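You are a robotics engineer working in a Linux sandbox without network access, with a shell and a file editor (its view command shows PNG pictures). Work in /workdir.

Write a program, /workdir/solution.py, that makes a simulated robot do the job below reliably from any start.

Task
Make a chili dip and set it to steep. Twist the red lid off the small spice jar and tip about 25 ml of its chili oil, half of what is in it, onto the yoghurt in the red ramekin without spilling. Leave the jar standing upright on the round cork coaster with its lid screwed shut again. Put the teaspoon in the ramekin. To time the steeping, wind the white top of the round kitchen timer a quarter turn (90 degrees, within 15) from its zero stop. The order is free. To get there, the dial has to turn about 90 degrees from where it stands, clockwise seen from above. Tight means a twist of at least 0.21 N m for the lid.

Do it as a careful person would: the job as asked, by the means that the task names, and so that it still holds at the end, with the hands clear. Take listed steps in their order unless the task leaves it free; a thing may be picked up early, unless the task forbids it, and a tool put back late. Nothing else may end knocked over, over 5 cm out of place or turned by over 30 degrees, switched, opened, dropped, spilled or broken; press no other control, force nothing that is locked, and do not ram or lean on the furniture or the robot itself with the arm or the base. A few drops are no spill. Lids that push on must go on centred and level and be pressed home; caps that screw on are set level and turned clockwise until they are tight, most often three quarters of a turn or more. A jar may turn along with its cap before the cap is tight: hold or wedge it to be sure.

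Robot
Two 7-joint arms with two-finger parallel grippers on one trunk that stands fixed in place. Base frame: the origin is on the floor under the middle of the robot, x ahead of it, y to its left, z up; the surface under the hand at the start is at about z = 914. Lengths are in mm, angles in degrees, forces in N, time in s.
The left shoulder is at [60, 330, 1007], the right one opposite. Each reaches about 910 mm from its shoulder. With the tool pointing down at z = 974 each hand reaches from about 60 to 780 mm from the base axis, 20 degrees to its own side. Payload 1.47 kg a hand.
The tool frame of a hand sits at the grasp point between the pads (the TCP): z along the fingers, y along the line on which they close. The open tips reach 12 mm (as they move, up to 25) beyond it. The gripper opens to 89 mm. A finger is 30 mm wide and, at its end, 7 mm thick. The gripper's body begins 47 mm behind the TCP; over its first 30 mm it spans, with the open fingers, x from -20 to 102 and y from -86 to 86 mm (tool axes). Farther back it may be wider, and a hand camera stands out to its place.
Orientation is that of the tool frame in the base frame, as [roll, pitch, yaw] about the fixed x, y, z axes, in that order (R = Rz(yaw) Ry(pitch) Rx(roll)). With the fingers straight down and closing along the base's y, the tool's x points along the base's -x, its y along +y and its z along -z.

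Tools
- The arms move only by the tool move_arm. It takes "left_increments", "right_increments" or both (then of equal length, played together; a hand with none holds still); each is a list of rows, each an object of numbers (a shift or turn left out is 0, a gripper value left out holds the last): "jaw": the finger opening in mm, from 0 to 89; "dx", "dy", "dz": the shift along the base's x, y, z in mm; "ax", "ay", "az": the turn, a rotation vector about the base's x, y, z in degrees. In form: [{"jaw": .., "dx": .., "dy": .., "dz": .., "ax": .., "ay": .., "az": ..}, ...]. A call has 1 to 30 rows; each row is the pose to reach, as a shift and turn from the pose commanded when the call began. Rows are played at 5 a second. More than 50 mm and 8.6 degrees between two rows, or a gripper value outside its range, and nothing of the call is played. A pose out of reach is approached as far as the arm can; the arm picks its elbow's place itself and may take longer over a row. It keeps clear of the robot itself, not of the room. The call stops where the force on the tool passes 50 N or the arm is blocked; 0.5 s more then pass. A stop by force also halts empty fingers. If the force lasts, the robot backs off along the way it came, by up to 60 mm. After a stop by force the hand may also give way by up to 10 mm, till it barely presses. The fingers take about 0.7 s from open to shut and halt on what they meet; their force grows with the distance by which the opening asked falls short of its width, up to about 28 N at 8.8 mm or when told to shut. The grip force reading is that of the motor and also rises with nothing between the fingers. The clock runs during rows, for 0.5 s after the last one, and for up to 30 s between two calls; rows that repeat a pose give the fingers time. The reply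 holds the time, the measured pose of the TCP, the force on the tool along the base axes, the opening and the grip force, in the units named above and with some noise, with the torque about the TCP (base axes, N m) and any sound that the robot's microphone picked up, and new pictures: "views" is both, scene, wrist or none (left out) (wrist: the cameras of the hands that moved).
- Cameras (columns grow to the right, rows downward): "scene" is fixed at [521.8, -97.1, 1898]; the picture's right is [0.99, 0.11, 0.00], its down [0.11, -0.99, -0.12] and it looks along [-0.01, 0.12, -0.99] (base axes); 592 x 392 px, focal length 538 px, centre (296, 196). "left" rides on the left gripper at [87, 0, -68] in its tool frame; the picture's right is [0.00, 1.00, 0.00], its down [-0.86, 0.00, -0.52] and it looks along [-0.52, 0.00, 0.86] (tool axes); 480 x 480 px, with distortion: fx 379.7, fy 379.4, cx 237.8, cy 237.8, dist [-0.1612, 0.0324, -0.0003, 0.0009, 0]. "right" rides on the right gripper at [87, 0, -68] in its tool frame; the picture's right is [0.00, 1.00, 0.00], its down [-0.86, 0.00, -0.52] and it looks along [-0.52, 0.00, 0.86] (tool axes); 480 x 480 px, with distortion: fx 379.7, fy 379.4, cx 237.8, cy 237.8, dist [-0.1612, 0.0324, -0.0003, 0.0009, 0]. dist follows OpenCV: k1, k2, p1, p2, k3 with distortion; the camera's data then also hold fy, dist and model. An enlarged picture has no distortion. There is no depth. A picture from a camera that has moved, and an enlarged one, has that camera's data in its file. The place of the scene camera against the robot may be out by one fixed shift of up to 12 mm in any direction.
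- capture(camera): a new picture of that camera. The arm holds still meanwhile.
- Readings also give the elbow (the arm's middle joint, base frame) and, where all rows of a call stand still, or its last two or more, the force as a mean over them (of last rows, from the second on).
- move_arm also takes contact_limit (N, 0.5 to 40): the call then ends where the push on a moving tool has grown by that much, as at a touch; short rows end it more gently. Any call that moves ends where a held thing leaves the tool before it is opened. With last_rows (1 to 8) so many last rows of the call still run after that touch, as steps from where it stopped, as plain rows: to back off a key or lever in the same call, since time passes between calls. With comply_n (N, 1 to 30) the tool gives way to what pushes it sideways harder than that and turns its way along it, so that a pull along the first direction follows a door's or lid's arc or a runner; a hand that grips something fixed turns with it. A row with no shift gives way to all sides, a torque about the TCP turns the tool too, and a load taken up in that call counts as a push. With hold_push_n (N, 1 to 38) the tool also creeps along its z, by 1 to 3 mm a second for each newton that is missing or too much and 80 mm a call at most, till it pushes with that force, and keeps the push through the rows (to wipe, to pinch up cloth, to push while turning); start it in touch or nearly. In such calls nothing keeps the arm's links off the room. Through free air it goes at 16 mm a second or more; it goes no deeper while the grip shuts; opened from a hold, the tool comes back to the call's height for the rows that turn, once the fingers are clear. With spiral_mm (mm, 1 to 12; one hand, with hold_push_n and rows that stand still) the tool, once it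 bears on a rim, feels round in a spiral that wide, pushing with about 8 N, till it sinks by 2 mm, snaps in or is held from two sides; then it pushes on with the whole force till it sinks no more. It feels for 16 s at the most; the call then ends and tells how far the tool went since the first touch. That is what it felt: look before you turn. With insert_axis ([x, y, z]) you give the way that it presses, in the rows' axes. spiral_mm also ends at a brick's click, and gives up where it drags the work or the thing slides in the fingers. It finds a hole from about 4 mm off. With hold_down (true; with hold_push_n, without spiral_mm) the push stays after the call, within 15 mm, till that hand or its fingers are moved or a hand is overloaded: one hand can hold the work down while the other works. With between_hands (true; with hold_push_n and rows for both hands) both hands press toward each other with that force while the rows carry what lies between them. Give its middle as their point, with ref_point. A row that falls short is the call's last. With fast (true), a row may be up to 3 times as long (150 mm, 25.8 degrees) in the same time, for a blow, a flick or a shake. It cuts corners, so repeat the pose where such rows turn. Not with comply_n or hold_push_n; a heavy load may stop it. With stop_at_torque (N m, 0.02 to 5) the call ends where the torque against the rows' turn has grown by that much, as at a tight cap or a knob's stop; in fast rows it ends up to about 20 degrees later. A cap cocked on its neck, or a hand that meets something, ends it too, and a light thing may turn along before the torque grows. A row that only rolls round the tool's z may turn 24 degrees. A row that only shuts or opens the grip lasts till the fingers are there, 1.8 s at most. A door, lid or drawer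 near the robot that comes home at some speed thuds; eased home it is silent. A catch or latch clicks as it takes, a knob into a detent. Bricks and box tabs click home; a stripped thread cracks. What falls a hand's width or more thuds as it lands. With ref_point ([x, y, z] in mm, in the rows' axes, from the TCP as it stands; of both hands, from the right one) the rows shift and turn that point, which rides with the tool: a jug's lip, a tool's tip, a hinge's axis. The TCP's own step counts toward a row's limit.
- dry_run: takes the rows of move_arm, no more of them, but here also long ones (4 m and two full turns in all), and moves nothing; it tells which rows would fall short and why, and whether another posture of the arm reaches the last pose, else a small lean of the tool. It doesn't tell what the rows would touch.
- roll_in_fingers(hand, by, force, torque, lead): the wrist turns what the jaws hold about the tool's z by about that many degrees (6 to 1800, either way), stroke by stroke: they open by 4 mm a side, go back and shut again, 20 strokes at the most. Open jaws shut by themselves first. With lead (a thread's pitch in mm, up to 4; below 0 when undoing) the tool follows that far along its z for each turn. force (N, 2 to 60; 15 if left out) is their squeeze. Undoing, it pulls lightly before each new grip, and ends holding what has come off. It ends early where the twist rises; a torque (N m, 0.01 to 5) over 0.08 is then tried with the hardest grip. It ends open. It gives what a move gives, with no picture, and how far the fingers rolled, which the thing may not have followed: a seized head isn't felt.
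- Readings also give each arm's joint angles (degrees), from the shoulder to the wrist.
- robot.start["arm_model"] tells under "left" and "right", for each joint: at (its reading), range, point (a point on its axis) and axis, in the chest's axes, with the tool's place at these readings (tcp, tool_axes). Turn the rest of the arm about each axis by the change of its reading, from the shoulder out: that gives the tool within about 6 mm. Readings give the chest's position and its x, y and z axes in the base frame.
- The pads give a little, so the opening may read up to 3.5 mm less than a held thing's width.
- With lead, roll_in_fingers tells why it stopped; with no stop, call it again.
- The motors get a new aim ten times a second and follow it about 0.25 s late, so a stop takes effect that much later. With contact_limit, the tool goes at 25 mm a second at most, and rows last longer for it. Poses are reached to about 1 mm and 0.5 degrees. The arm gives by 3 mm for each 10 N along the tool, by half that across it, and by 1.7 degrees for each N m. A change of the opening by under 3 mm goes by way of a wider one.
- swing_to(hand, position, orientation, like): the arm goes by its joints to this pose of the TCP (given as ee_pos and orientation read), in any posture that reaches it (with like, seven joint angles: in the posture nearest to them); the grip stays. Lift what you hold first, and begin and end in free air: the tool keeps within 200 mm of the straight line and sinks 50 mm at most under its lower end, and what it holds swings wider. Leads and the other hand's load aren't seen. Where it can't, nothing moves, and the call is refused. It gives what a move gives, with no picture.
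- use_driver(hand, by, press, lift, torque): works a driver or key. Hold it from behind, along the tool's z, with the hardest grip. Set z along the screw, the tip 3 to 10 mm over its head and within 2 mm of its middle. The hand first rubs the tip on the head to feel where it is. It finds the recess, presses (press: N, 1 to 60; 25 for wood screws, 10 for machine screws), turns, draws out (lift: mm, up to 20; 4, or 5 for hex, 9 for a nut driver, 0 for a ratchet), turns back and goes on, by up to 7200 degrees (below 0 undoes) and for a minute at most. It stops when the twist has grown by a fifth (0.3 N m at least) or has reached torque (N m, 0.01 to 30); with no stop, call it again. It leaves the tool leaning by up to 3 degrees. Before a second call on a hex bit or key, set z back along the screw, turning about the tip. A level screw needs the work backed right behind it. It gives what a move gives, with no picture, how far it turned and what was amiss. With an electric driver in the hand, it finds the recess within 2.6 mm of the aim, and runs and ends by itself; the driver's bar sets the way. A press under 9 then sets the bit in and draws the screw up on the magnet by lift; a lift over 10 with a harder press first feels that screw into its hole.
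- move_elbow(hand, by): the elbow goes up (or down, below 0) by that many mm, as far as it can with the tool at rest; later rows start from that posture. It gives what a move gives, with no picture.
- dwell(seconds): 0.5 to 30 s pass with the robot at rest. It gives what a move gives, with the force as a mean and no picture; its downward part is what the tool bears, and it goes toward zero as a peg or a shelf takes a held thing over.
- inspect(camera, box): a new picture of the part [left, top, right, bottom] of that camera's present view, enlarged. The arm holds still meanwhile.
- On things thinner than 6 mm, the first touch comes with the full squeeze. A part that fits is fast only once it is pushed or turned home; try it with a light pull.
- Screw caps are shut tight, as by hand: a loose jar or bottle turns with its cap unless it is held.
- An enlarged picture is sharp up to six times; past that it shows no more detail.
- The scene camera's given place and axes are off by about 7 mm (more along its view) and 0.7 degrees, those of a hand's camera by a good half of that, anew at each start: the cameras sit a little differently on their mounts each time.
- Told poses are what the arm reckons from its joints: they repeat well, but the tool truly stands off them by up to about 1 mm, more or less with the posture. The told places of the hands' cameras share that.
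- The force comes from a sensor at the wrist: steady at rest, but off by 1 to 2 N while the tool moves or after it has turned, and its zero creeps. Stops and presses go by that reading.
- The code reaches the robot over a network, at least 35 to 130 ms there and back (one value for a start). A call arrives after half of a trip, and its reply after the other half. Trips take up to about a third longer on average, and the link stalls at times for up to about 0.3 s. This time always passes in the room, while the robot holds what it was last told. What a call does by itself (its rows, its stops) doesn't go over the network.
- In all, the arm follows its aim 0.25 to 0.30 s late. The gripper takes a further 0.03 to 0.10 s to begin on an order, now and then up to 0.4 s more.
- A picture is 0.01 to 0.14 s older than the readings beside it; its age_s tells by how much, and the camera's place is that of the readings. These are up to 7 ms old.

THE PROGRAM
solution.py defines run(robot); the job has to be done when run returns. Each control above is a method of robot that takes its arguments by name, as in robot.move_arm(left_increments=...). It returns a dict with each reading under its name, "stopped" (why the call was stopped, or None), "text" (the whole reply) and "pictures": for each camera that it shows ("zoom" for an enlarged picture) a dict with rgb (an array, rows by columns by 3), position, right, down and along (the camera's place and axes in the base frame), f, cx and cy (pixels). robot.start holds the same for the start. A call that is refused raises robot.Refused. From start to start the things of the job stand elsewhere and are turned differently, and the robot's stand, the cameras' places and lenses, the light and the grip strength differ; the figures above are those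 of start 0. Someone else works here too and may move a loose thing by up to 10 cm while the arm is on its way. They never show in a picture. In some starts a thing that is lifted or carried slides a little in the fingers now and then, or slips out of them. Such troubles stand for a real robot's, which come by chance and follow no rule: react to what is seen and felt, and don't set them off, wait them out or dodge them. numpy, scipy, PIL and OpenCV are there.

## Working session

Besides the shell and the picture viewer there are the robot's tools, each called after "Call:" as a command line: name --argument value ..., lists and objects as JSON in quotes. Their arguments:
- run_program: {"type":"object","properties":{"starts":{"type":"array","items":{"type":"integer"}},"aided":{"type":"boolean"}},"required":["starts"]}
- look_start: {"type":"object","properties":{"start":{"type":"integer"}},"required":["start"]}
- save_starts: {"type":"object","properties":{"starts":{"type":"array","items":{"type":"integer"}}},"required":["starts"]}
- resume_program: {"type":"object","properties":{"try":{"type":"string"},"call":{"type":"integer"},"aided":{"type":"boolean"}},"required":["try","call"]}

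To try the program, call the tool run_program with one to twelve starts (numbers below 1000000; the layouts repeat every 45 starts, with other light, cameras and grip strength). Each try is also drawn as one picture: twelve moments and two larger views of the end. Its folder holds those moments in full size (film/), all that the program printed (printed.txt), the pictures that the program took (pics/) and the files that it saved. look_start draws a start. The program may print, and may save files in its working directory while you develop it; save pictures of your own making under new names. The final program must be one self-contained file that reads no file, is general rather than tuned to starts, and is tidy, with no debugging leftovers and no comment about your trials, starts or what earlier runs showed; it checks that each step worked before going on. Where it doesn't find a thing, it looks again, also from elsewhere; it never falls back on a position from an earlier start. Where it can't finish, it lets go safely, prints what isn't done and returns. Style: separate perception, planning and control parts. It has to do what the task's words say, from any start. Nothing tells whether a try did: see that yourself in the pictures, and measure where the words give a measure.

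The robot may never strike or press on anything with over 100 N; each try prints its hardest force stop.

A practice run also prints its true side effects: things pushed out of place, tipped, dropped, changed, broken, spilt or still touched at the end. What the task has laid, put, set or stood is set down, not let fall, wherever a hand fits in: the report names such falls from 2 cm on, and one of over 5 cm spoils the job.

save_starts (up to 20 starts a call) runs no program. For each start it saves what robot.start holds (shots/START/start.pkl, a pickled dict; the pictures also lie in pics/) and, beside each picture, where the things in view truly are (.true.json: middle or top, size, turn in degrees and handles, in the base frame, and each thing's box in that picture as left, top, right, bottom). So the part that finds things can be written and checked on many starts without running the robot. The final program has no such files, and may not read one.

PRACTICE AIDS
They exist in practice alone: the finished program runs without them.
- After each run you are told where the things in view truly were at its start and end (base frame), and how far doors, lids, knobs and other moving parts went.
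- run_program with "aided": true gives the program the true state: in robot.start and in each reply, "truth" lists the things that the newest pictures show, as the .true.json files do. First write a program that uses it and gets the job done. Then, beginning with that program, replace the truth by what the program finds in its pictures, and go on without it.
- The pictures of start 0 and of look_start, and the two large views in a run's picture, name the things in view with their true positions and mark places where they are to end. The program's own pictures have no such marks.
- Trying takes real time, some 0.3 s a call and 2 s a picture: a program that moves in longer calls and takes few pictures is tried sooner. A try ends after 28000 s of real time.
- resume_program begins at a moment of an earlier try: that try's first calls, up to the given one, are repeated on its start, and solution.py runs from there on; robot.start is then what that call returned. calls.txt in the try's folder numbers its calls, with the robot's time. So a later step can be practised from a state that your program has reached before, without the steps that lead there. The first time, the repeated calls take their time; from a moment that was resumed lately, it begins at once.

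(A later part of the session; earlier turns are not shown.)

Call:
run_program --starts '[1315,1318,1319,1326,1334,1338,1339,1345,1347,1348,1349]'

```text
start 1315: the program ran to its end; ended at 648 s after 391 calls; force stops 0; side effects: none; picture: runs/040_start1315/film.png
truly, at the start (base frame, mm): spice jar middle [433.0, 19.0, 964.0], turned -47.0 degrees; ramekin middle [457.0, -161.0, 937.0], turned -122.0 degrees; coaster middle [485.0, 235.0, 917.0], turned 142.0 degrees; teaspoon middle [625.0, -142.0, 921.0], turned -9.0 degrees; dial middle [347.0, 92.0, 962.0], turned to 0.0 degrees (shut 0.0, open 355.0); lid middle [433.0, 19.0, 1008.0], turned -47.0 degrees; kitchen timer middle [347.0, 92.0, 931.0], turned 146.0 degrees; grass leaves middle [596.0, 358.0, 1092.0], turned to 1.4 degrees (shut -85.0, open 70.0); grass leaves middle [644.0, 327.0, 1073.0], turned to 0.3 degrees (shut -85.0, open 70.0); succulent middle [600.0, -320.0, 966.0], turned 20.0 degrees; grass leaves middle [655.0, 400.0, 1160.0], turned to 0.0 degrees (shut -85.0, open 70.0); grass leaves middle [621.0, 431.0, 1154.0], turned to 0.8 degrees (shut -85.0, open 70.0); grass leaves middle [598.0, 439.0, 1108.0], turned to 0.8 degrees (shut -85.0, open 70.0); grass leaves middle [717.0, 327.0, 1084.0], turned to 0.1 degrees (shut -85.0, open 70.0); grass leaves middle [730.0, 333.0, 1124.0], turned to 0.2 degrees (shut -85.0, open 70.0); grass leaves middle [734.0, 339.0, 1118.0], turned to 0.0 degrees (shut -85.0, open 70.0)
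truly, at the end (base frame, mm): spice jar middle [408.0, 216.0, 970.0], turned -23.0 degrees; ramekin middle [457.0, -161.0, 937.0], turned -122.0 degrees; coaster middle [406.0, 216.0, 917.0], turned 143.0 degrees; teaspoon middle [427.0, -152.0, 956.0], turned -16.0 degrees; dial middle [346.0, 92.0, 962.0], turned to 92.8 degrees (shut 0.0, open 355.0); grass leaves middle [597.0, 436.0, 1107.0], turned to 1.0 degrees (shut -85.0, open 70.0); grass leaves middle [620.0, 428.0, 1154.0], turned to 1.0 degrees (shut -85.0, open 70.0); grass leaves middle [596.0, 355.0, 1090.0], turned to 2.3 degrees (shut -85.0, open 70.0); grass leaves middle [655.0, 398.0, 1160.0], turned to 0.1 degrees (shut -85.0, open 70.0); grass leaves middle [646.0, 324.0, 1073.0], turned to 0.4 degrees (shut -85.0, open 70.0); measuring jug middle [600.0, -530.0, 986.0], turned 100.0 degrees
truly, parts that move: dial turns from 0 (shut) to 355 (open) degrees: 0 at the start, 0 to 95.7 on the way, 92.8 at the end; grass leaves turns from -85 (shut) to 70 (open) degrees: 1.4 at the start, 0 to 5.9 on the way, 0.1 at the end; grass leaves turns from -85 (shut) to 70 (open) degrees: 0.3 at the start, 0 to 0.4 on the way, 0.4 at the end; grass leaves turns from -85 (shut) to 70 (open) degrees: 0.8 at the start, 0.8 to 0.9 on the way, 0.9 at the end; grass leaves turns from -85 (shut) to 70 (open) degrees: 0.1 at the start, 0.1 to 0.2 on the way, 0.2 at the end; grass leaves turns from -85 (shut) to 70 (open) degrees: 0 at the start, 0 to 0 on the way, 0 at the end; grass leaves turns from -85 (shut) to 70 (open) degrees: 0 at the start, 0 to 0 on the way, 0 at the end; grass leaves turns from -85 (shut) to 70 (open) degrees: 0.4 at the start, 0.4 to 0.4 on the way, 0.4 at the end
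About 24 ml of oil are on the yoghurt.
Trouble: the lid slipped out of the left hand
Trouble: the left hand missed the lid
Trouble: the left hand missed the lid
Trouble: the left hand missed the lid
Trouble: the left hand missed the lid
Trouble: the left hand missed the lid
The dial is wound to 95 degrees.
Not done: screwing the lid on

start 1318: the program ran to its end; ended at 436 s after 231 calls; force stops 0; side effects: none; picture: runs/040_start1318/film.png
truly, at the start (base frame, mm): spice jar middle [307.0, -37.0, 964.0], turned -97.0 degrees; ramekin middle [431.0, 72.0, 937.0], turned -76.0 degrees; coaster middle [566.0, -4.0, 917.0], turned 24.0 degrees; teaspoon middle [716.0, -286.0, 921.0], turned 80.0 degrees; dial middle [304.0, 93.0, 962.0], turned to 0.0 degrees (shut 0.0, open 355.0); lid middle [307.0, -37.0, 1008.0], turned -97.0 degrees; kitchen timer middle [304.0, 93.0, 931.0], turned 30.0 degrees; grass leaves middle [596.0, 358.0, 1092.0], turned to 1.4 degrees (shut -85.0, open 70.0); grass leaves middle [644.0, 327.0, 1073.0], turned to 0.3 degrees (shut -85.0, open 70.0); grass leaves middle [717.0, 327.0, 1084.0], turned to 0.1 degrees (shut -85.0, open 70.0); grass leaves middle [730.0, 333.0, 1124.0], turned to 0.2 degrees (shut -85.0, open 70.0)
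truly, at the end (base frame, mm): spice jar middle [566.0, -5.0, 970.0], turned -68.0 degrees; ramekin middle [431.0, 72.0, 937.0], turned -76.0 degrees; coaster middle [566.0, -4.0, 917.0], turned 24.0 degrees; teaspoon middle [441.0, 41.0, 956.0], turned 104.0 degrees; dial middle [305.0, 92.0, 962.0], turned to 93.0 degrees (shut 0.0, open 355.0); grass leaves middle [596.0, 358.0, 1092.0], turned to 1.4 degrees (shut -85.0, open 70.0); grass leaves middle [644.0, 327.0, 1073.0], turned to 0.3 degrees (shut -85.0, open 70.0); kitchen timer middle [305.0, 92.0, 931.0], turned 29.0 degrees; measuring jug middle [600.0, -530.0, 986.0], turned 100.0 degrees
truly, parts that move: dial turns from 0 (shut) to 355 (open) degrees: 0 at the start, 0 to 95.2 on the way, 93 at the end; grass leaves turns from -85 (shut) to 70 (open) degrees: 1.4 at the start, 0 to 1.4 on the way, 1.4 at the end; grass leaves turns from -85 (shut) to 70 (open) degrees: 0.3 at the start, 0 to 0.3 on the way, 0.3 at the end; grass leaves turns from -85 (shut) to 70 (open) degrees: 0.1 at the start, 0.1 to 0.2 on the way, 0.1 at the end; grass leaves turns from -85 (shut) to 70 (open) degrees: 0.8 at the start, 0.8 to 0.8 on the way, 0.8 at the end; grass leaves turns from -85 (shut) to 70 (open) degrees: 0.1 at the start, 0.1 to 0.1 on the way, 0.1 at the end; grass leaves turns from -85 (shut) to 70 (open) degrees: 0 at the start, 0 to 0 on the way, 0 at the end; grass leaves turns from -85 (shut) to 70 (open) degrees: 0 at the start, 0 to 0 on the way, 0 at the end
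About 27 ml of oil are on the yoghurt.
The lid is tight at 0.32 N m.
The dial is wound to 94 degrees.
The chili dip is steeping.

start 1319: the program ran to its end; ended at 423 s after 239 calls; force stops 0; side effects: none; picture: runs/040_start1319/film.png
truly, at the start (base frame, mm): spice jar middle [466.0, -163.0, 964.0], turned 29.0 degrees; ramekin middle [295.0, -166.0, 937.0], turned -100.0 degrees; coaster middle [574.0, 89.0, 917.0], turned -174.0 degrees; teaspoon middle [593.0, -251.0, 921.0], turned 165.0 degrees; dial middle [435.0, 168.0, 962.0], turned to 0.0 degrees (shut 0.0, open 355.0); lid middle [466.0, -163.0, 1008.0], turned 29.0 degrees; kitchen timer middle [435.0, 168.0, 931.0], turned -33.0 degrees; grass leaves middle [596.0, 308.0, 1092.0], turned to 1.4 degrees (shut -85.0, open 70.0); grass leaves middle [644.0, 277.0, 1073.0], turned to 0.3 degrees (shut -85.0, open 70.0); grass leaves middle [675.0, 320.0, 1157.0], turned to 0.0 degrees (shut -85.0, open 70.0); grass leaves middle [621.0, 381.0, 1154.0], turned to 0.8 degrees (shut -85.0, open 70.0); grass leaves middle [655.0, 350.0, 1160.0], turned to 0.0 degrees (shut -85.0, open 70.0); grass leaves middle [598.0, 389.0, 1108.0], turned to 0.8 degrees (shut -85.0, open 70.0); succulent middle [600.0, -370.0, 966.0], turned 20.0 degrees; grass leaves middle [717.0, 277.0, 1084.0], turned to 0.1 degrees (shut -85.0, open 70.0); grass leaves middle [674.0, 414.0, 1125.0], turned to 0.0 degrees (shut -85.0, open 70.0)
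truly, at the end (base frame, mm): spice jar middle [574.0, 89.0, 970.0], turned 27.0 degrees; ramekin middle [295.0, -166.0, 937.0], turned -100.0 degrees; coaster middle [574.0, 89.0, 917.0], turned -174.0 degrees; teaspoon middle [327.0, -159.0, 956.0], turned -165.0 degrees; dial middle [436.0, 168.0, 962.0], turned to 95.6 degrees (shut 0.0, open 355.0); grass leaves middle [598.0, 389.0, 1108.0], turned to 0.8 degrees (shut -85.0, open 70.0); grass leaves middle [621.0, 381.0, 1154.0], turned to 0.8 degrees (shut -85.0, open 70.0); grass leaves middle [595.0, 308.0, 1092.0], turned to 1.6 degrees (shut -85.0, open 70.0); grass leaves middle [655.0, 350.0, 1160.0], turned to 0.0 degrees (shut -85.0, open 70.0); grass leaves middle [675.0, 320.0, 1157.0], turned to 0.0 degrees (shut -85.0, open 70.0); grass leaves middle [674.0, 414.0, 1125.0], turned to 0.0 degrees (shut -85.0, open 70.0); kitchen timer middle [436.0, 168.0, 931.0], turned -33.0 degrees; grass leaves middle [644.0, 277.0, 1073.0], turned to 0.3 degrees (shut -85.0, open 70.0); succulent middle [600.0, -370.0, 966.0], turned 20.0 degrees
truly, parts that move: dial turns from 0 (shut) to 355 (open) degrees: 0 at the start, 0 to 96.9 on the way, 95.6 at the end; grass leaves turns from -85 (shut) to 70 (open) degrees: 1.4 at the start, 0 to 1.6 on the way, 0 at the end; grass leaves turns from -85 (shut) to 70 (open) degrees: 0.3 at the start, 0 to 0.3 on the way, 0.3 at the end; grass leaves turns from -85 (shut) to 70 (open) degrees: 0.8 at the start, 0.8 to 0.8 on the way, 0.8 at the end; grass leaves turns from -85 (shut) to 70 (open) degrees: 0.1 at the start, 0.1 to 0.2 on the way, 0.1 at the end; grass leaves turns from -85 (shut) to 70 (open) degrees: 0 at the start, 0 to 0 on the way, 0 at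 the end; grass leaves turns from -85 (shut) to 70 (open) degrees: 0.1 at the start, 0 to 0.1 on the way, 0.1 at the end; grass leaves turns from -85 (shut) to 70 (open) degrees: 0.1 at the start, 0.1 to 0.1 on the way, 0.1 at the end
About 25 ml of oil are on the yoghurt.
The lid is tight at 0.33 N m.
The dial is wound to 96 degrees.
The chili dip is steeping.

start 1326: the program ran to its end; ended at 408 s after 229 calls; force stops 0; side effects: none; picture: runs/040_start1326/film.png
truly, at the start (base frame, mm): spice jar middle [329.0, 91.0, 964.0], turned 57.0 degrees; ramekin middle [337.0, -193.0, 937.0], turned 28.0 degrees; coaster middle [594.0, 132.0, 917.0], turned -54.0 degrees; teaspoon middle [623.0, -184.0, 921.0], turned -27.0 degrees; dial middle [436.0, 115.0, 962.0], turned to 0.0 degrees (shut 0.0, open 355.0); lid middle [329.0, 91.0, 1008.0], turned 57.0 degrees; kitchen timer middle [436.0, 115.0, 931.0], turned -7.0 degrees; grass leaves middle [596.0, 358.0, 1092.0], turned to 1.4 degrees (shut -85.0, open 70.0); grass leaves middle [644.0, 327.0, 1073.0], turned to 0.3 degrees (shut -85.0, open 70.0); succulent middle [600.0, -320.0, 966.0], turned 20.0 degrees; grass leaves middle [621.0, 431.0, 1154.0], turned to 0.8 degrees (shut -85.0, open 70.0); grass leaves middle [598.0, 439.0, 1108.0], turned to 0.8 degrees (shut -85.0, open 70.0); grass leaves middle [717.0, 327.0, 1084.0], turned to 0.1 degrees (shut -85.0, open 70.0)
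truly, at the end (base frame, mm): spice jar middle [594.0, 132.0, 970.0], turned 86.0 degrees; ramekin middle [337.0, -193.0, 937.0], turned 28.0 degrees; coaster middle [594.0, 132.0, 917.0], turned -54.0 degrees; teaspoon middle [306.0, -186.0, 956.0], turned -16.0 degrees; dial middle [437.0, 114.0, 962.0], turned to 92.3 degrees (shut 0.0, open 355.0); grass leaves middle [598.0, 439.0, 1108.0], turned to 0.8 degrees (shut -85.0, open 70.0); grass leaves middle [596.0, 358.0, 1092.0], turned to 1.4 degrees (shut -85.0, open 70.0); grass leaves middle [621.0, 431.0, 1154.0], turned to 0.8 degrees (shut -85.0, open 70.0); grass leaves middle [644.0, 327.0, 1073.0], turned to 0.3 degrees (shut -85.0, open 70.0); measuring jug middle [600.0, -530.0, 986.0], turned 100.0 degrees
truly, parts that move: dial turns from 0 (shut) to 355 (open) degrees: 0 at the start, 0 to 94.1 on the way, 92.3 at the end; grass leaves turns from -85 (shut) to 70 (open) degrees: 1.4 at the start, 0 to 1.4 on the way, 1.4 at the end; grass leaves turns from -85 (shut) to 70 (open) degrees: 0.3 at the start, 0 to 0.3 on the way, 0.3 at the end; grass leaves turns from -85 (shut) to 70 (open) degrees: 0.8 at the start, 0.8 to 0.8 on the way, 0.8 at the end; grass leaves turns from -85 (shut) to 70 (open) degrees: 0.1 at the start, 0.1 to 0.2 on the way, 0.1 at the end; grass leaves turns from -85 (shut) to 70 (open) degrees: 0.1 at the start, 0.1 to 0.1 on the way, 0.1 at the end; grass leaves turns from -85 (shut) to 70 (open) degrees: 0 at the start, 0 to 0 on the way, 0 at the end; grass leaves turns from -85 (shut) to 70 (open) degrees: 0 at the start, 0 to 0 on the way, 0 at the end
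About 25 ml of oil are on the yoghurt.
The lid is tight at 0.31 N m.
The dial is wound to 92 degrees.
The chili dip is steeping.

start 1334: the program ran to its end; ended at 410 s after 230 calls; force stops 0; side effects: none; picture: runs/040_start1334/film.png
truly, at the start (base frame, mm): spice jar middle [499.0, 102.0, 964.0], turned 11.0 degrees; ramekin middle [373.0, -301.0, 937.0], turned -134.0 degrees; coaster middle [618.0, 4.0, 917.0], turned -15.0 degrees; teaspoon middle [619.0, -175.0, 921.0], turned 65.0 degrees; dial middle [386.0, 77.0, 962.0], turned to 0.0 degrees (shut 0.0, open 355.0); lid middle [499.0, 102.0, 1008.0], turned 11.0 degrees; kitchen timer middle [386.0, 77.0, 931.0], turned -18.0 degrees; succulent middle [600.0, -370.0, 966.0], turned 20.0 degrees; grass leaves middle [596.0, 308.0, 1092.0], turned to 1.4 degrees (shut -85.0, open 70.0); grass leaves middle [644.0, 277.0, 1073.0], turned to 0.3 degrees (shut -85.0, open 70.0)
truly, at the end (base frame, mm): spice jar middle [618.0, 3.0, 970.0], turned 26.0 degrees; ramekin middle [373.0, -301.0, 937.0], turned -134.0 degrees; coaster middle [618.0, 4.0, 917.0], turned -15.0 degrees; teaspoon middle [353.0, -320.0, 954.0], turned 47.0 degrees; dial middle [386.0, 76.0, 962.0], turned to 93.0 degrees (shut 0.0, open 355.0); grass leaves middle [598.0, 389.0, 1108.0], turned to 0.8 degrees (shut -85.0, open 70.0); grass leaves middle [621.0, 381.0, 1154.0], turned to 0.8 degrees (shut -85.0, open 70.0); grass leaves middle [596.0, 308.0, 1092.0], turned to 1.4 degrees (shut -85.0, open 70.0); grass leaves middle [644.0, 277.0, 1073.0], turned to 0.3 degrees (shut -85.0, open 70.0); succulent middle [600.0, -370.0, 966.0], turned 20.0 degrees
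truly, parts that move: dial turns from 0 (shut) to 355 (open) degrees: 0 at the start, 0 to 94.8 on the way, 93 at the end; grass leaves turns from -85 (shut) to 70 (open) degrees: 1.4 at the start, 0 to 1.4 on the way, 1.4 at the end; grass leaves turns from -85 (shut) to 70 (open) degrees: 0.3 at the start, 0 to 0.3 on the way, 0.3 at the end; grass leaves turns from -85 (shut) to 70 (open) degrees: 0.8 at the start, 0.8 to 0.8 on the way, 0.8 at the end; grass leaves turns from -85 (shut) to 70 (open) degrees: 0.1 at the start, 0.1 to 0.2 on the way, 0.1 at the end; grass leaves turns from -85 (shut) to 70 (open) degrees: 0.1 at the start, 0 to 0.1 on the way, 0 at the end; grass leaves turns from -85 (shut) to 70 (open) degrees: 0.1 at the start, 0.1 to 0.1 on the way, 0.1 at the end; grass leaves turns from -85 (shut) to 70 (open) degrees: 0 at the start, 0 to 0 on the way, 0 at the end
About 24 ml of oil are on the yoghurt.
The lid is tight at 0.30 N m.
The dial is wound to 92 degrees.
The chili dip is steeping.

start 1338: the program ran to its end; ended at 498 s after 300 calls; force stops 0; side effects: none; picture: runs/040_start1338/film.png
truly, at the start (base frame, mm): spice jar middle [379.0, 146.0, 964.0], turned -15.0 degrees; ramekin middle [551.0, -145.0, 937.0], turned 180.0 degrees; coaster middle [587.0, 203.0, 917.0], turned 125.0 degrees; teaspoon middle [473.0, -296.0, 921.0], turned 105.0 degrees; dial middle [365.0, 334.0, 962.0], turned to 0.0 degrees (shut 0.0, open 355.0); lid middle [379.0, 146.0, 1008.0], turned -15.0 degrees; kitchen timer middle [365.0, 334.0, 931.0], turned 34.0 degrees; grass leaves middle [646.0, 358.0, 1092.0], turned to 1.4 degrees (shut -85.0, open 70.0); grass leaves middle [694.0, 327.0, 1073.0],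 turned to 0.3 degrees (shut -85.0, open 70.0); grass leaves middle [648.0, 439.0, 1108.0], turned to 0.8 degrees (shut -85.0, open 70.0); grass leaves middle [671.0, 431.0, 1154.0], turned to 0.8 degrees (shut -85.0, open 70.0); grass leaves middle [705.0, 400.0, 1160.0], turned to 0.0 degrees (shut -85.0, open 70.0); grass leaves middle [725.0, 370.0, 1157.0], turned to 0.0 degrees (shut -85.0, open 70.0)
truly, at the end (base frame, mm): spice jar middle [587.0, 202.0, 970.0], turned 6.0 degrees; ramekin middle [551.0, -145.0, 937.0], turned 180.0 degrees; coaster middle [587.0, 203.0, 917.0], turned 125.0 degrees; teaspoon middle [571.0, -177.0, 958.0], turned 120.0 degrees; dial middle [365.0, 333.0, 962.0], turned to 93.7 degrees (shut 0.0, open 355.0); kitchen timer middle [365.0, 333.0, 931.0], turned 33.0 degrees; grass leaves middle [648.0, 439.0, 1108.0], turned to 0.8 degrees (shut -85.0, open 70.0); grass leaves middle [646.0, 358.0, 1092.0], turned to 1.4 degrees (shut -85.0, open 70.0); grass leaves middle [671.0, 431.0, 1154.0], turned to 0.8 degrees (shut -85.0, open 70.0); lid middle [587.0, 202.0, 1015.0], turned 26.0 degrees; grass leaves middle [705.0, 400.0, 1160.0], turned to 0.0 degrees (shut -85.0, open 70.0)
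truly, parts that move: dial turns from 0 (shut) to 355 (open) degrees: 0 at the start, 0 to 95.7 on the way, 93.7 at the end; grass leaves turns from -85 (shut) to 70 (open) degrees: 1.4 at the start, 0 to 1.4 on the way, 0 at the end; grass leaves turns from -85 (shut) to 70 (open) degrees: 0.3 at the start, 0 to 0.3 on the way, 0 at the end; grass leaves turns from -85 (shut) to 70 (open) degrees: 0.8 at the start, 0.8 to 0.8 on the way, 0.8 at the end; grass leaves turns from -85 (shut) to 70 (open) degrees: 0.2 at the start, 0.1 to 0.2 on the way, 0.1 at the end; grass leaves turns from -85 (shut) to 70 (open) degrees: 0 at the start, 0 to 0 on the way, 0 at the end; grass leaves turns from -85 (shut) to 70 (open) degrees: 0 at the start, 0 to 0 on the way, 0 at the end; top peninsula stack drawer slides from 0 (shut) to 380 (open) mm: 0 at the start, 0 to 0 on the way, 0 at the end
Trouble: the ramekin is not where it was
Trouble: the ramekin is not where it was
Trouble: the ramekin is not where it was
Trouble: the ramekin is not where it was
Trouble: the ramekin is not where it was
Trouble: the ramekin is not where it was
The lid is tight at 0.34 N m.
The dial is wound to 92 degrees.
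Not done: pouring the oil

start 1339: the program ran to its end; ended at 858 s after 485 calls; force stops 0; side effects: none; picture: runs/040_start1339/film.png
truly, at the start (base frame, mm): spice jar middle [265.0, 62.0, 964.0], turned -150.0 degrees; ramekin middle [419.0, -62.0, 937.0], turned 170.0 degrees; coaster middle [604.0, 194.0, 917.0], turned 115.0 degrees; teaspoon middle [556.0, -31.0, 921.0], turned 3.0 degrees; dial middle [421.0, 324.0, 962.0], turned to 0.0 degrees (shut 0.0, open 355.0); lid middle [265.0, 62.0, 1008.0], turned -150.0 degrees; kitchen timer middle [421.0, 324.0, 931.0], turned 132.0 degrees; grass leaves middle [596.0, 408.0, 1092.0], turned to 1.4 degrees (shut -85.0, open 70.0); succulent middle [600.0, -270.0, 966.0], turned 20.0 degrees; grass leaves middle [644.0, 377.0, 1073.0], turned to 0.3 degrees (shut -85.0, open 70.0); grass leaves middle [621.0, 481.0, 1154.0], turned to 0.8 degrees (shut -85.0, open 70.0); grass leaves middle [598.0, 489.0, 1108.0], turned to 0.8 degrees (shut -85.0, open 70.0); grass leaves middle [655.0, 450.0, 1160.0], turned to 0.0 degrees (shut -85.0, open 70.0); grass leaves middle [675.0, 420.0, 1157.0], turned to 0.0 degrees (shut -85.0, open 70.0)
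truly, at the end (base frame, mm): spice jar middle [605.0, 191.0, 970.0], turned -113.0 degrees; ramekin middle [419.0, -62.0, 937.0], turned 170.0 degrees; coaster middle [604.0, 194.0, 917.0], turned 115.0 degrees; teaspoon middle [391.0, -90.0, 959.0], turned 43.0 degrees; dial middle [422.0, 323.0, 962.0], turned to 92.4 degrees (shut 0.0, open 355.0); kitchen timer middle [422.0, 323.0, 931.0], turned 131.0 degrees; grass leaves middle [596.0, 408.0, 1092.0], turned to 1.4 degrees (shut -85.0, open 70.0); grass leaves middle [598.0, 489.0, 1108.0], turned to 0.8 degrees (shut -85.0, open 70.0); grass leaves middle [621.0, 481.0, 1154.0], turned to 0.8 degrees (shut -85.0, open 70.0); grass leaves middle [655.0, 450.0, 1160.0], turned to 0.0 degrees (shut -85.0, open 70.0); grass leaves middle [644.0, 377.0, 1073.0], turned to 0.3 degrees (shut -85.0, open 70.0); grass leaves middle [675.0, 420.0, 1157.0], turned to 0.0 degrees (shut -85.0, open 70.0); measuring jug middle [600.0, -480.0, 986.0], turned 100.0 degrees; grass leaves middle [674.0, 514.0, 1125.0], turned to 0.0 degrees (shut -85.0, open 70.0); grass leaves middle [668.0, 540.0, 1105.0], turned to 0.0 degrees (shut -85.0, open 70.0)
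truly, parts that move: dial turns from 0 (shut) to 355 (open) degrees: 0 at the start, 0 to 95.8 on the way, 92.4 at the end; grass leaves turns from -85 (shut) to 70 (open) degrees: 1.4 at the start, 0 to 1.4 on the way, 0 at the end; grass leaves turns from -85 (shut) to 70 (open) degrees: 0.3 at the start, 0 to 0.3 on the way, 0 at the end; grass leaves turns from -85 (shut) to 70 (open) degrees: 0.8 at the start, 0.8 to 0.8 on the way, 0.8 at the end; grass leaves turns from -85 (shut) to 70 (open) degrees: 0 at the start, 0 to 0 on the way, 0 at the end; grass leaves turns from -85 (shut) to 70 (open) degrees: 0.2 at the start, 0.1 to 0.2 on the way, 0.2 at the end; grass leaves turns from -85 (shut) to 70 (open) degrees: 0.1 at the start, 0.1 to 0.1 on the way, 0.1 at the end; grass leaves turns from -85 (shut) to 70 (open) degrees: 0 at the start, 0 to 0 on the way, 0 at the end
Trouble: the jar slipped out of the left hand
Trouble: the jar slipped out of the left hand
About 24 ml of oil are on the yoghurt.
The lid is tight at 0.30 N m.
The dial could not be read; its turn is reckoned from the wrist's.
The dial is wound to 97 degrees.
The chili dip is steeping.

start 1345: the program ran to its end; ended at 507 s after 289 calls; force stops 0; side effects: none; picture: runs/040_start1345/film.png
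truly, at the start (base frame, mm): spice jar middle [403.0, 183.0, 964.0], turned -29.0 degrees; ramekin middle [495.0, -152.0, 937.0], turned -15.0 degrees; coaster middle [657.0, 68.0, 917.0], turned 148.0 degrees; teaspoon middle [620.0, -203.0, 921.0], turned 99.0 degrees; dial middle [359.0, 283.0, 962.0], turned to 0.0 degrees (shut 0.0, open 355.0); lid middle [403.0, 183.0, 1008.0], turned -29.0 degrees; kitchen timer middle [359.0, 283.0, 931.0], turned 30.0 degrees; grass leaves middle [646.0, 308.0, 1092.0], turned to 1.4 degrees (shut -85.0, open 70.0); grass leaves middle [648.0, 389.0, 1108.0], turned to 0.8 degrees (shut -85.0, open 70.0); grass leaves middle [671.0, 381.0, 1154.0], turned to 0.8 degrees (shut -85.0, open 70.0); grass leaves middle [694.0, 277.0, 1073.0], turned to 0.3 degrees (shut -85.0, open 70.0); grass leaves middle [705.0, 350.0, 1160.0], turned to 0.0 degrees (shut -85.0, open 70.0); succulent middle [650.0, -370.0, 966.0], turned 20.0 degrees; grass leaves middle [725.0, 320.0, 1157.0], turned to 0.0 degrees (shut -85.0, open 70.0)
truly, at the end (base frame, mm): spice jar middle [655.0, 68.0, 970.0], turned 10.0 degrees; ramekin middle [494.0, -153.0, 937.0], turned -16.0 degrees; coaster middle [657.0, 68.0, 917.0], turned 148.0 degrees; teaspoon middle [500.0, -179.0, 954.0], turned 102.0 degrees; dial middle [358.0, 283.0, 962.0], turned to 91.8 degrees (shut 0.0, open 355.0); kitchen timer middle [358.0, 283.0, 931.0], turned 27.0 degrees; grass leaves middle [648.0, 389.0, 1108.0], turned to 0.8 degrees (shut -85.0, open 70.0); grass leaves middle [671.0, 381.0, 1154.0], turned to 0.8 degrees (shut -85.0, open 70.0); grass leaves middle [646.0, 308.0, 1092.0], turned to 1.4 degrees (shut -85.0, open 70.0); grass leaves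 middle [705.0, 350.0, 1160.0], turned to 0.0 degrees (shut -85.0, open 70.0)
truly, parts that move: dial turns from 0 (shut) to 355 (open) degrees: 0 at the start, 0 to 94.5 on the way, 91.8 at the end; grass leaves turns from -85 (shut) to 70 (open) degrees: 1.4 at the start, 0 to 1.4 on the way, 0 at the end; grass leaves turns from -85 (shut) to 70 (open) degrees: 0.8 at the start, 0.8 to 0.8 on the way, 0.8 at the end; grass leaves turns from -85 (shut) to 70 (open) degrees: 0.3 at the start, 0 to 0.3 on the way, 0 at the end; grass leaves turns from -85 (shut) to 70 (open) degrees: 0.1 at the start, 0.1 to 0.2 on the way, 0.1 at the end; grass leaves turns from -85 (shut) to 70 (open) degrees: 0 at the start, 0 to 0.1 on the way, 0.1 at the end; grass leaves turns from -85 (shut) to 70 (open) degrees: 0.2 at the start, 0.2 to 0.2 on the way, 0.2 at the end; grass leaves turns from -85 (shut) to 70 (open) degrees: 0 at the start, 0 to 0 on the way, 0 at the end
About 26 ml of oil are on the yoghurt.
The lid is tight at 0.32 N m.
The dial is wound to 91 degrees.
The chili dip is steeping.

start 1347: the program ran to its end; ended at 500 s after 280 calls; force stops 0; side effects: none; picture: runs/040_start1347/film.png
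truly, at the start (base frame, mm): spice jar middle [317.0, 174.0, 964.0], turned -146.0 degrees; ramekin middle [373.0, 34.0, 937.0], turned -156.0 degrees; coaster middle [559.0, 55.0, 917.0], turned 17.0 degrees; teaspoon middle [497.0, -112.0, 921.0], turned 66.0 degrees; dial middle [432.0, 292.0, 962.0], turned to 0.0 degrees (shut 0.0, open 355.0); lid middle [317.0, 174.0, 1008.0], turned -146.0 degrees; kitchen timer middle [432.0, 292.0, 931.0], turned 14.0 degrees; grass leaves middle [596.0, 408.0, 1092.0], turned to 1.4 degrees (shut -85.0, open 70.0); succulent middle [600.0, -270.0, 966.0], turned 20.0 degrees; grass leaves middle [644.0, 377.0, 1073.0], turned to 0.3 degrees (shut -85.0, open 70.0); grass leaves middle [621.0, 481.0, 1154.0], turned to 0.8 degrees (shut -85.0, open 70.0); grass leaves middle [598.0, 489.0, 1108.0], turned to 0.8 degrees (shut -85.0, open 70.0); grass leaves middle [655.0, 450.0, 1160.0], turned to 0.0 degrees (shut -85.0, open 70.0); grass leaves middle [675.0, 420.0, 1157.0], turned to 0.0 degrees (shut -85.0, open 70.0); top peninsula stack drawer middle [440.0, 40.0, 771.0], slid to 0.0 (shut 0.0, open 380.0)
truly, at the end (base frame, mm): spice jar middle [559.0, 55.0, 970.0], turned -142.0 degrees; ramekin middle [373.0, 34.0, 937.0], turned -156.0 degrees; coaster middle [559.0, 55.0, 917.0], turned 17.0 degrees; teaspoon middle [357.0, 7.0, 956.0], turned 60.0 degrees; dial middle [405.0, 276.0, 962.0], turned to 90.6 degrees (shut 0.0, open 355.0); grass leaves middle [596.0, 408.0, 1092.0], turned to 1.4 degrees (shut -85.0, open 70.0); kitchen timer middle [405.0, 276.0, 931.0], turned 12.0 degrees; grass leaves middle [598.0, 489.0, 1108.0], turned to 0.8 degrees (shut -85.0, open 70.0); grass leaves middle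 [621.0, 481.0, 1154.0], turned to 0.8 degrees (shut -85.0, open 70.0); grass leaves middle [655.0, 450.0, 1160.0], turned to 0.0 degrees (shut -85.0, open 70.0); grass leaves middle [644.0, 377.0, 1073.0], turned to 0.3 degrees (shut -85.0, open 70.0); grass leaves middle [675.0, 420.0, 1157.0], turned to 0.0 degrees (shut -85.0, open 70.0); measuring jug middle [600.0, -480.0, 986.0], turned 100.0 degrees; grass leaves middle [674.0, 514.0, 1125.0], turned to 0.0 degrees (shut -85.0, open 70.0); grass leaves middle [668.0, 540.0, 1105.0], turned to 0.0 degrees (shut -85.0, open 70.0)
truly, parts that move: dial turns from 0 (shut) to 355 (open) degrees: 0 at the start, 0 to 96.1 on the way, 90.6 at the end; grass leaves turns from -85 (shut) to 70 (open) degrees: 1.4 at the start, 0 to 1.4 on the way, 0 at the end; grass leaves turns from -85 (shut) to 70 (open) degrees: 0.3 at the start, 0 to 0.3 on the way, 0 at the end; grass leaves turns from -85 (shut) to 70 (open) degrees: 0.8 at the start, 0.8 to 0.8 on the way, 0.8 at the end; top peninsula stack drawer slides from 0 (shut) to 380 (open) mm: 0 at the start, 0 to 0 on the way, 0 at the end; grass leaves turns from -85 (shut) to 70 (open) degrees: 0 at the start, 0 to 0 on the way, 0 at the end; grass leaves turns from -85 (shut) to 70 (open) degrees: 0.2 at the start, 0.1 to 0.2 on the way, 0.2 at the end; grass leaves turns from -85 (shut) to 70 (open) degrees: 0.1 at the start, 0.1 to 0.1 on the way, 0.1 at the end
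About 26 ml of oil are on the yoghurt.
The lid is tight at 0.33 N m.
The dial is wound to 93 degrees.
The chili dip is steeping.

start 1348: the program ran to its end; ended at 528 s after 297 calls; force stops 0; side effects: none; picture: runs/040_start1348/film.png
truly, at the start (base frame, mm): spice jar middle [272.0, 175.0, 935.0], turned 94.0 degrees; ramekin middle [412.0, -25.0, 937.0], turned -164.0 degrees; coaster middle [693.0, 150.0, 917.0], turned -14.0 degrees; teaspoon middle [455.0, -191.0, 921.0], turned 54.0 degrees; dial middle [420.0, 318.0, 962.0], turned to 0.0 degrees (shut 0.0, open 355.0); lid middle [316.0, 178.0, 935.0], turned 94.0 degrees; kitchen timer middle [420.0, 318.0, 931.0], turned 61.0 degrees; grass leaves middle [596.0, 408.0, 1092.0], turned to 1.4 degrees (shut -85.0, open 70.0); grass leaves middle [621.0, 481.0, 1154.0], turned to 0.8 degrees (shut -85.0, open 70.0); grass leaves middle [644.0, 377.0, 1073.0], turned to 0.3 degrees (shut -85.0, open 70.0); grass leaves middle [598.0, 489.0, 1108.0], turned to 0.8 degrees (shut -85.0, open 70.0); grass leaves middle [655.0, 450.0, 1160.0], turned to 0.0 degrees (shut -85.0, open 70.0); top peninsula stack drawer middle [440.0, 40.0, 771.0], slid to 0.0 (shut 0.0, open 380.0); grass leaves middle [675.0, 420.0, 1157.0], turned to 0.0 degrees (shut -85.0, open 70.0); succulent middle [600.0, -270.0, 966.0], turned 20.0 degrees
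truly, at the end (base frame, mm): spice jar middle [693.0, 150.0, 970.0], turned 156.0 degrees; ramekin middle [412.0, -25.0, 937.0], turned -164.0 degrees; coaster middle [693.0, 150.0, 917.0], turned -14.0 degrees; teaspoon middle [397.0, -52.0, 956.0], turned 60.0 degrees; dial middle [421.0, 318.0, 962.0], turned to 92.6 degrees (shut 0.0, open 355.0); grass leaves middle [596.0, 408.0, 1092.0], turned to 1.4 degrees (shut -85.0, open 70.0); kitchen timer middle [421.0, 318.0, 931.0], turned 58.0 degrees; grass leaves middle [598.0, 489.0, 1108.0], turned to 0.8 degrees (shut -85.0, open 70.0); grass leaves middle [621.0, 481.0, 1154.0], turned to 0.8 degrees (shut -85.0, open 70.0); grass leaves middle [655.0, 450.0, 1160.0], turned to 0.0 degrees (shut -85.0, open 70.0); grass leaves middle [644.0, 377.0, 1073.0], turned to 0.3 degrees (shut -85.0, open 70.0); grass leaves middle [675.0, 420.0, 1157.0], turned to 0.0 degrees (shut -85.0, open 70.0); measuring jug middle [600.0, -480.0, 986.0], turned 100.0 degrees
truly, parts that move: dial turns from 0 (shut) to 355 (open) degrees: 0 at the start, 0 to 94.9 on the way, 92.6 at the end; grass leaves turns from -85 (shut) to 70 (open) degrees: 1.4 at the start, 0 to 1.4 on the way, 0 at the end; grass leaves turns from -85 (shut) to 70 (open) degrees: 0.8 at the start, 0.8 to 0.8 on the way, 0.8 at the end; grass leaves turns from -85 (shut) to 70 (open) degrees: 0.3 at the start, 0 to 0.3 on the way, 0 at the end; top peninsula stack drawer slides from 0 (shut) to 380 (open) mm: 0 at the start, 0 to 0 on the way, 0 at the end; grass leaves turns from -85 (shut) to 70 (open) degrees: 0 at the start, 0 to 0 on the way, 0 at the end; grass leaves turns from -85 (shut) to 70 (open) degrees: 0.2 at the start, 0.1 to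 0.2 on the way, 0.2 at the end; grass leaves turns from -85 (shut) to 70 (open) degrees: 0 at the start, 0 to 0.1 on the way, 0 at the end
Trouble: the ramekin is not where it was
About 24 ml of oil are on the yoghurt.
The lid is tight at 0.32 N m.
The dial is wound to 93 degrees.
The chili dip is steeping.

start 1349: the program ran to its end; ended at 453 s after 246 calls; force stops 0; side effects: none; picture: runs/040_start1349/film.png
truly, at the start (base frame, mm): spice jar middle [374.0, 68.0, 964.0], turned 118.0 degrees; ramekin middle [492.0, -343.0, 937.0], turned 44.0 degrees; coaster middle [447.0, -97.0, 917.0], turned -108.0 degrees; teaspoon middle [493.0, -219.0, 921.0], turned 157.0 degrees; dial middle [402.0, 331.0, 962.0], turned to 0.0 degrees (shut 0.0, open 355.0); lid middle [374.0, 68.0, 1008.0], turned 118.0 degrees; kitchen timer middle [402.0, 331.0, 931.0], turned -112.0 degrees; grass leaves middle [646.0, 358.0, 1092.0], turned to 1.4 degrees (shut -85.0, open 70.0); succulent middle [650.0, -320.0, 966.0], turned 20.0 degrees; grass leaves middle [694.0, 327.0, 1073.0], turned to 0.3 degrees (shut -85.0, open 70.0)
truly, at the end (base frame, mm): spice jar middle [447.0, -98.0, 970.0], turned 117.0 degrees; ramekin middle [492.0, -343.0, 937.0], turned 44.0 degrees; coaster middle [447.0, -97.0, 917.0], turned -108.0 degrees; teaspoon middle [514.0, -366.0, 956.0], turned 136.0 degrees; dial middle [404.0, 329.0, 962.0], turned to 91.4 degrees (shut 0.0, open 355.0); kitchen timer middle [404.0, 329.0, 931.0], turned -115.0 degrees; grass leaves middle [648.0, 439.0, 1108.0], turned to 0.8 degrees (shut -85.0, open 70.0); grass leaves middle [646.0, 358.0, 1092.0], turned to 1.4 degrees (shut -85.0, open 70.0); lid middle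 [447.0, -98.0, 1015.0], turned 137.0 degrees
truly, parts that move: dial turns from 0 (shut) to 355 (open) degrees: 0 at the start, 0 to 94.7 on the way, 91.4 at the end; grass leaves turns from -85 (shut) to 70 (open) degrees: 1.4 at the start, 0 to 1.4 on the way, 1.4 at the end; grass leaves turns from -85 (shut) to 70 (open) degrees: 0.3 at the start, 0 to 0.3 on the way, 0.3 at the end; grass leaves turns from -85 (shut) to 70 (open) degrees: 0.8 at the start, 0.8 to 0.8 on the way, 0.8 at the end; grass leaves turns from -85 (shut) to 70 (open) degrees: 0.1 at the start, 0.1 to 0.2 on the way, 0.1 at the end; grass leaves turns from -85 (shut) to 70 (open) degrees: 0 at the start, 0 to 0 on the way, 0 at the end; grass leaves turns from -85 (shut) to 70 (open) degrees: 0 at the start, 0 to 0 on the way, 0 at the end; top peninsula stack drawer slides from 0 (shut) to 380 (open) mm: 0 at the start, 0 to 0 on the way, 0 at the end
About 25 ml of oil are on the yoghurt.
The lid is tight at 0.32 N m.
The dial is wound to 94 degrees.
The chili dip is steeping.
```

```bash
cd /workdir; ls runs/040_start1338/pics | grep png | tr '\n' ' '; echo; ls runs/040_start1315/pics | grep png | tr '\n' ' '; echo; cat dev/ua.py; sed -n '/def fetch_lid/,/def seat_lid/p' src/p6_task.py; grep -n "def look_closely" -A22 src/p5_control.py; grep -n "^def find" -A40 src/p2_things.py; grep -n "^def refit(" -A40 src/p2_things.py
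```

```text
000_left.png 000_right.png 000_scene.png 006_left.png 010_left.png 014_left.png 017_left.png 021_left.png 026_left.png 031_right.png 035_right.png 039_right.png 042_right.png 046_right.png 051_right.png 058_left.png 063_left.png 078_right.png 103_right.png 105_right.png 106_zoom.png 110_right.png 119_right.png 120_zoom.png 124_right.png 133_right.png 134_zoom.png 138_right.png 147_right.png 148_zoom.png 154_right.png 156_right.png 157_zoom.png 162_right.png 164_right.png 165_zoom.png 170_right.png 172_right.png 173_zoom.png 179_right.png 181_right.png 182_zoom.png 187_right.png 189_right.png 190_zoom.png 195_right.png 198_left.png 245_right.png 258_left.png 261_left.png 270_left.png 276_right.png 281_right.png 289_right.png 293_right.png 297_right.png 300_right.png 311_right.png 316_left.png 320_left.png 334_left.png 335_zoom.png 339_left.png 340_zoom.png 
000_left.png 000_right.png 000_scene.png 006_left.png 010_left.png 014_left.png 017_left.png 021_left.png 026_left.png 031_right.png 035_right.png 039_right.png 042_right.png 046_right.png 051_right.png 058_left.png 063_left.png 078_right.png 109_right.png 111_right.png 112_zoom.png 116_right.png 125_right.png 126_zoom.png 130_right.png 139_right.png 140_zoom.png 145_right.png 160_left.png 164_left.png 167_left.png 170_left.png 174_left.png 178_left.png 185_left.png 189_left.png 191_left.png 205_left.png 209_left.png 211_left.png 223_left.png 227_left.png 231_left.png 236_left.png 238_left.png 249_left.png 254_left.png 258_left.png 262_left.png 266_left.png 270_left.png 275_left.png 279_left.png 283_left.png 287_left.png 291_left.png 293_left.png 305_left.png 309_left.png 313_left.png 318_left.png 322_left.png 326_left.png 328_left.png 339_right.png 353_left.png 356_left.png 368_right.png 372_right.png 380_right.png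 383_right.png 388_right.png 391_right.png 400_right.png 407_left.png 411_left.png 424_left.png 425_zoom.png 430_left.png 431_zoom.png 435_left.png 436_zoom.png 
# views of an unaided run, calibrated as the program does
from common import *
G=src('p0','p1','p2','p3','p4'); globals().update({k:v for k,v in G.items() if not k.startswith('__')})
def views_of(run,opening=89.0):
    files=sorted((f for f in glob.glob(f'/workdir/runs/{run}/pics/*.png') if not os.path.basename(f).startswith('000')),key=lambda f:int(os.path.basename(f).split('_')[0]))
    V=[]
    for f in files:
        cam=f.split('_')[-1][:-4]
        if cam not in SIDES: V.append(None); continue
        p=lp(f); C=Pose(p['position'],np.column_stack([p['right'],p['down'],p['along']]))
        R=C.R@CAMERA.R.T; T=Pose(C.p-R@CAMERA.p,R)
        v=View(p,cam,None,None,[T.to_base(x) for x in parts_in_sight(opening)]); v.file=f; V.append(v)
    mounts=calibrate_mounts(V[:12]); tints={c:counter_tint([v for v in V[:12] if v.camera==c]) for c in SIDES}
    out={}
    for v in V:
        if v is not None:
            w=v.calibrated(mounts[v.camera],tints[v.camera]); w.file=v.file; out[int(os.path.basename(v.file).split('_')[0])]=w
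    return out
    def fetch_lid(self):
        """Pick up a lid that has been lost. One that can't be taken top up and straight from
        above is first brought to a free spot."""
        arm = self.lid_arm
        park(self.jar_arm)
        for _ in range(3):
            hollow = self.pick_up_lid(lid_options)
            if not hollow and np.linalg.norm(arm.aim.swing) < 2.0:
                arm.travel(LID_REST)
                return
            self.counter.places[LID] = self.put_aside(arm)
            if hollow:
                self.turn_lid_over()
        raise Trouble("the lid could not be picked up top up")

    def lid_offset(self):
        """How far the held lid seems to be from where its thread begins."""
        arm = self.lid_arm
        return arm.pose.to_base(arm.load.pose.p) - self.foot - LID_RISE * UP

    def press_lid(self, yaw):
        """Lower the lid toward the neck and press on it; returns the side on which it bears."""
        arm = self.lid_arm
        seat = Pose.placing(arm.load.pose.p, self.foot + LID_RISE * UP, tool_axes(yaw))
        arm.move(seat.shifted(22 * UP))
        arm.settle()
        unloaded = arm.torque
        arm.feel(seat, 4.0, 1.5)
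        arm.play([arm.aim] * 12, hold_push_n=6.0)
        return heading(yaw_of(np.cross(UP, arm.torque - unloaded)))

    def seat_lid(self):
154:    def look_closely(self, point, radius):
155-        """An enlarged picture of what lies within that radius of a point."""
156-        view = self.look()
157-        half = radius / view.mm_per_pixel(point)
158-        middle = np.clip(view.project(point), half, view.size - half)
159-        box = [int(value) for value in np.r_[middle - half, middle + half].clip(0, view.size[0])]
160-        reply = self.robot.inspect(camera=self.name, box=box)
161-        return self.view_of(reply["pictures"]["zoom"], self.load)
162-
163-    def check_grip(self, thing):
164-        """Look at the load, and take note if it has slid along the pads."""
165-        held = refit_held(thing, self.view_of(self.picture(), None), self.pose, self.load.pose)
166-        if held and np.linalg.norm(held.p - self.load.pose.p) > 2.5:
167-            self.load.pose = held
168-
169-
170-class Rig:
171-    """The robot, its newest readings, its two arms, and the leaves that their routes avoid."""
172-
173-    def __init__(self, robot):
174-        self.robot, self.reply, self.crown = robot, robot.start, NO_CROWN
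175-        self.arms = {name: Arm(self, name) for name in SIDES}
176-
160:def find_edges(view, colour, points, reach):
161-    """Where a colour ends near each point of an outline: the pixel, the outward direction,
162-    whether the colour does end there, and whether that can be seen."""
163-    pixels = view.project(points)
164-    tangents = np.roll(pixels, -1, 0) - np.roll(pixels, 1, 0)
165-    normals = tangents[:, ::-1] * [1, -1] / (np.linalg.norm(tangents, axis=1)[:, None] + 1e-9)
166-    normals *= np.sign(((pixels - pixels.mean(0)) * normals).sum())
167-    span = max(2.5, reach / view.mm_per_pixel(points.mean(0)))
168-    lines = pixels[:, None] + normals[:, None] * np.linspace(-span, span, 16)[:, None]
169-    values = sample(view.colours[colour], lines)
170-    inner, outer = values[:, :3].mean(1), values[:, -3:].mean(1)
171-    seen = view.clear(lines).all(1)
172-    filled = np.clip((values - outer[:, None]) / np.maximum(inner - outer, 0.1)[:, None], 0, 1)
173-    edges = pixels + normals * span * (2 * filled.mean(1) - 1)[:, None]
174-    return edges, normals, seen & (inner - outer > 0.45), seen
175-
176-
177-def fit_outline(thing, views, placed, slack):
178-    """Adjust the values that place a thing until its outline lies on its colour's edges.
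179-    placed(values) gives its pose, and slack tells how far from zero each value may be.
180-    Returns the pose and the share of the outline in view that agrees with it."""
181-    values, agreed = np.zeros(len(slack)), 0.0
182-    for reach in thing.reaches:
183-        pose, sightings, in_view = placed(values), [], 0
184-        for view in views:
185-            points = thing.outline(view, pose)
186-            edges, normals, found, seen = find_edges(view, thing.colour, pose.to_base(points),
187-                                                     reach)
188-            in_view += seen.sum()
189-            if found.sum() >= 5:
190-                scale = view.mm_per_pixel(pose.to_base(points.mean(0)))
191-                sightings.append((view, points[found], edges[found], normals[found] * scale))
192-        if not sightings:
193-            return pose, 0.0
194-
195-        def gaps(guess):
196-            moved = placed(guess)
197-            misses = [((view.project(moved.to_base(points)) - edges) * normals).sum(1)
198-                      for view, points, edges, normals in sightings]
199-            return np.concatenate(misses + [guess / slack])
200-
--
251:def find(thing, views, area, floor, ruled_out=()):
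252-    """The pose of the thing where the views show it, away from places ruled out, or None."""
253-    feet, ahead = guesses_for(thing, views, area, floor)
254-    scores = joint_likeness(thing, views, feet, ahead)
255-    for place in ruled_out:
256-        scores[np.linalg.norm(feet - place.p, axis=1) < 90] = 0
257-    best, best_score = None, 0.13
258-    for _ in range(3):
259-        if len(scores) == 0 or scores.max() < 0.15:
260-            break
261-        foot, direction = feet[scores.argmax()], ahead[scores.argmax()]
262-        scores[np.linalg.norm(feet - foot, axis=1) < 25] = 0
263-        useful = [view for view in views
264-                  if np.prod(likeness(thing, view, foot[None], direction[None])) > 0.1]
265-        pose, agreed = refit(thing, useful, Pose(foot, turn([0, 0, yaw_of(direction)])))
266-        score = agreed * joint_likeness(thing, views, pose.p[None], pose.R.T[:1])[0]
267-        if score > best_score:
268-            best, best_score = pose, score
269-    return best
230:def refit(thing, views, place):
231-    """The thing's pose fitted near a place, and the share of its outline that agrees."""
232-    def placed(values):
233-        return Pose(place.p + at_height(values, 0), turn([0, 0, values[2:].sum()]) @ place.R)
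234-    return fit_outline(thing, views, placed, np.full(2 if thing.is_round else 3, 5.0))
235-
236-
237-def refit_held(thing, view, tool, held):
238-    """The pose in the tool frame of a thing that may have slid along the pads, or None. The
239-    slide along the line of sight shows poorly and counts by half."""
240-    def fit_from(start):
241-        return fit_outline(thing, [view], lambda values: tool.carrying(start.shifted(values)),
242-                           np.array([8.0, 1.0, 8.0]))
243-
244-    fits = [fit_from(held.shifted(slide)) for slide in lattice((0, -7, 7), [0], (0, 7))]
245-    pose, agreed = max(fits, key=lambda fit: fit[1])
246-    sight = unit(pose.to_base(thing.outline(view, pose).mean(0)) - view.position) @ tool.R
247-    slide = (tool.to_local(pose.p) - held.p) * [1, 0, 1]
248-    return held.shifted(slide - 0.5 * (slide @ sight) * sight) if agreed > 0.2 else None
249-
250-
251-def find(thing, views, area, floor, ruled_out=()):
252-    """The pose of the thing where the views show it, away from places ruled out, or None."""
253-    feet, ahead = guesses_for(thing, views, area, floor)
254-    scores = joint_likeness(thing, views, feet, ahead)
255-    for place in ruled_out:
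256-        scores[np.linalg.norm(feet - place.p, axis=1) < 90] = 0
257-    best, best_score = None, 0.13
258-    for _ in range(3):
259-        if len(scores) == 0 or scores.max() < 0.15:
260-            break
261-        foot, direction = feet[scores.argmax()], ahead[scores.argmax()]
262-        scores[np.linalg.norm(feet - foot, axis=1) < 25] = 0
263-        useful = [view for view in views
264-                  if np.prod(likeness(thing, view, foot[None], direction[None])) > 0.1]
265-        pose, agreed = refit(thing, useful, Pose(foot, turn([0, 0, yaw_of(direction)])))
266-        score = agreed * joint_likeness(thing, views, pose.p[None], pose.R.T[:1])[0]
267-        if score > best_score:
268-            best, best_score = pose, score
269-    return best
```

```bash
cd /workdir; python3 - <<'E'
import glob,cv2,numpy as np
def sheet(run,sel,out):
    fs=sorted(glob.glob(f'runs/{run}/pics/*.png')); fs=[f for f in fs if sel(int(f.split('/')[-1].split('_')[0]))][:16]
    ims=[]
    for f in fs:
        o=cv2.resize(cv2.imread(f),(320,320)); cv2.putText(o,f.split('/')[-1][:-4],(4,16),0,0.55,(0,255,255),2); ims.append(o)
    ims+=[ims[0]*0]*(-len(ims)%4)
    cv2.imwrite(out,np.vstack([np.hstack(ims[i:i+4]) for i in range(0,len(ims),4)]))
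sheet('040_start1338',lambda n:75<n<130,'view/a.png')
sheet('040_start1315',lambda n:n>150,'view/b.png')
E
```

```text
(no output)
```

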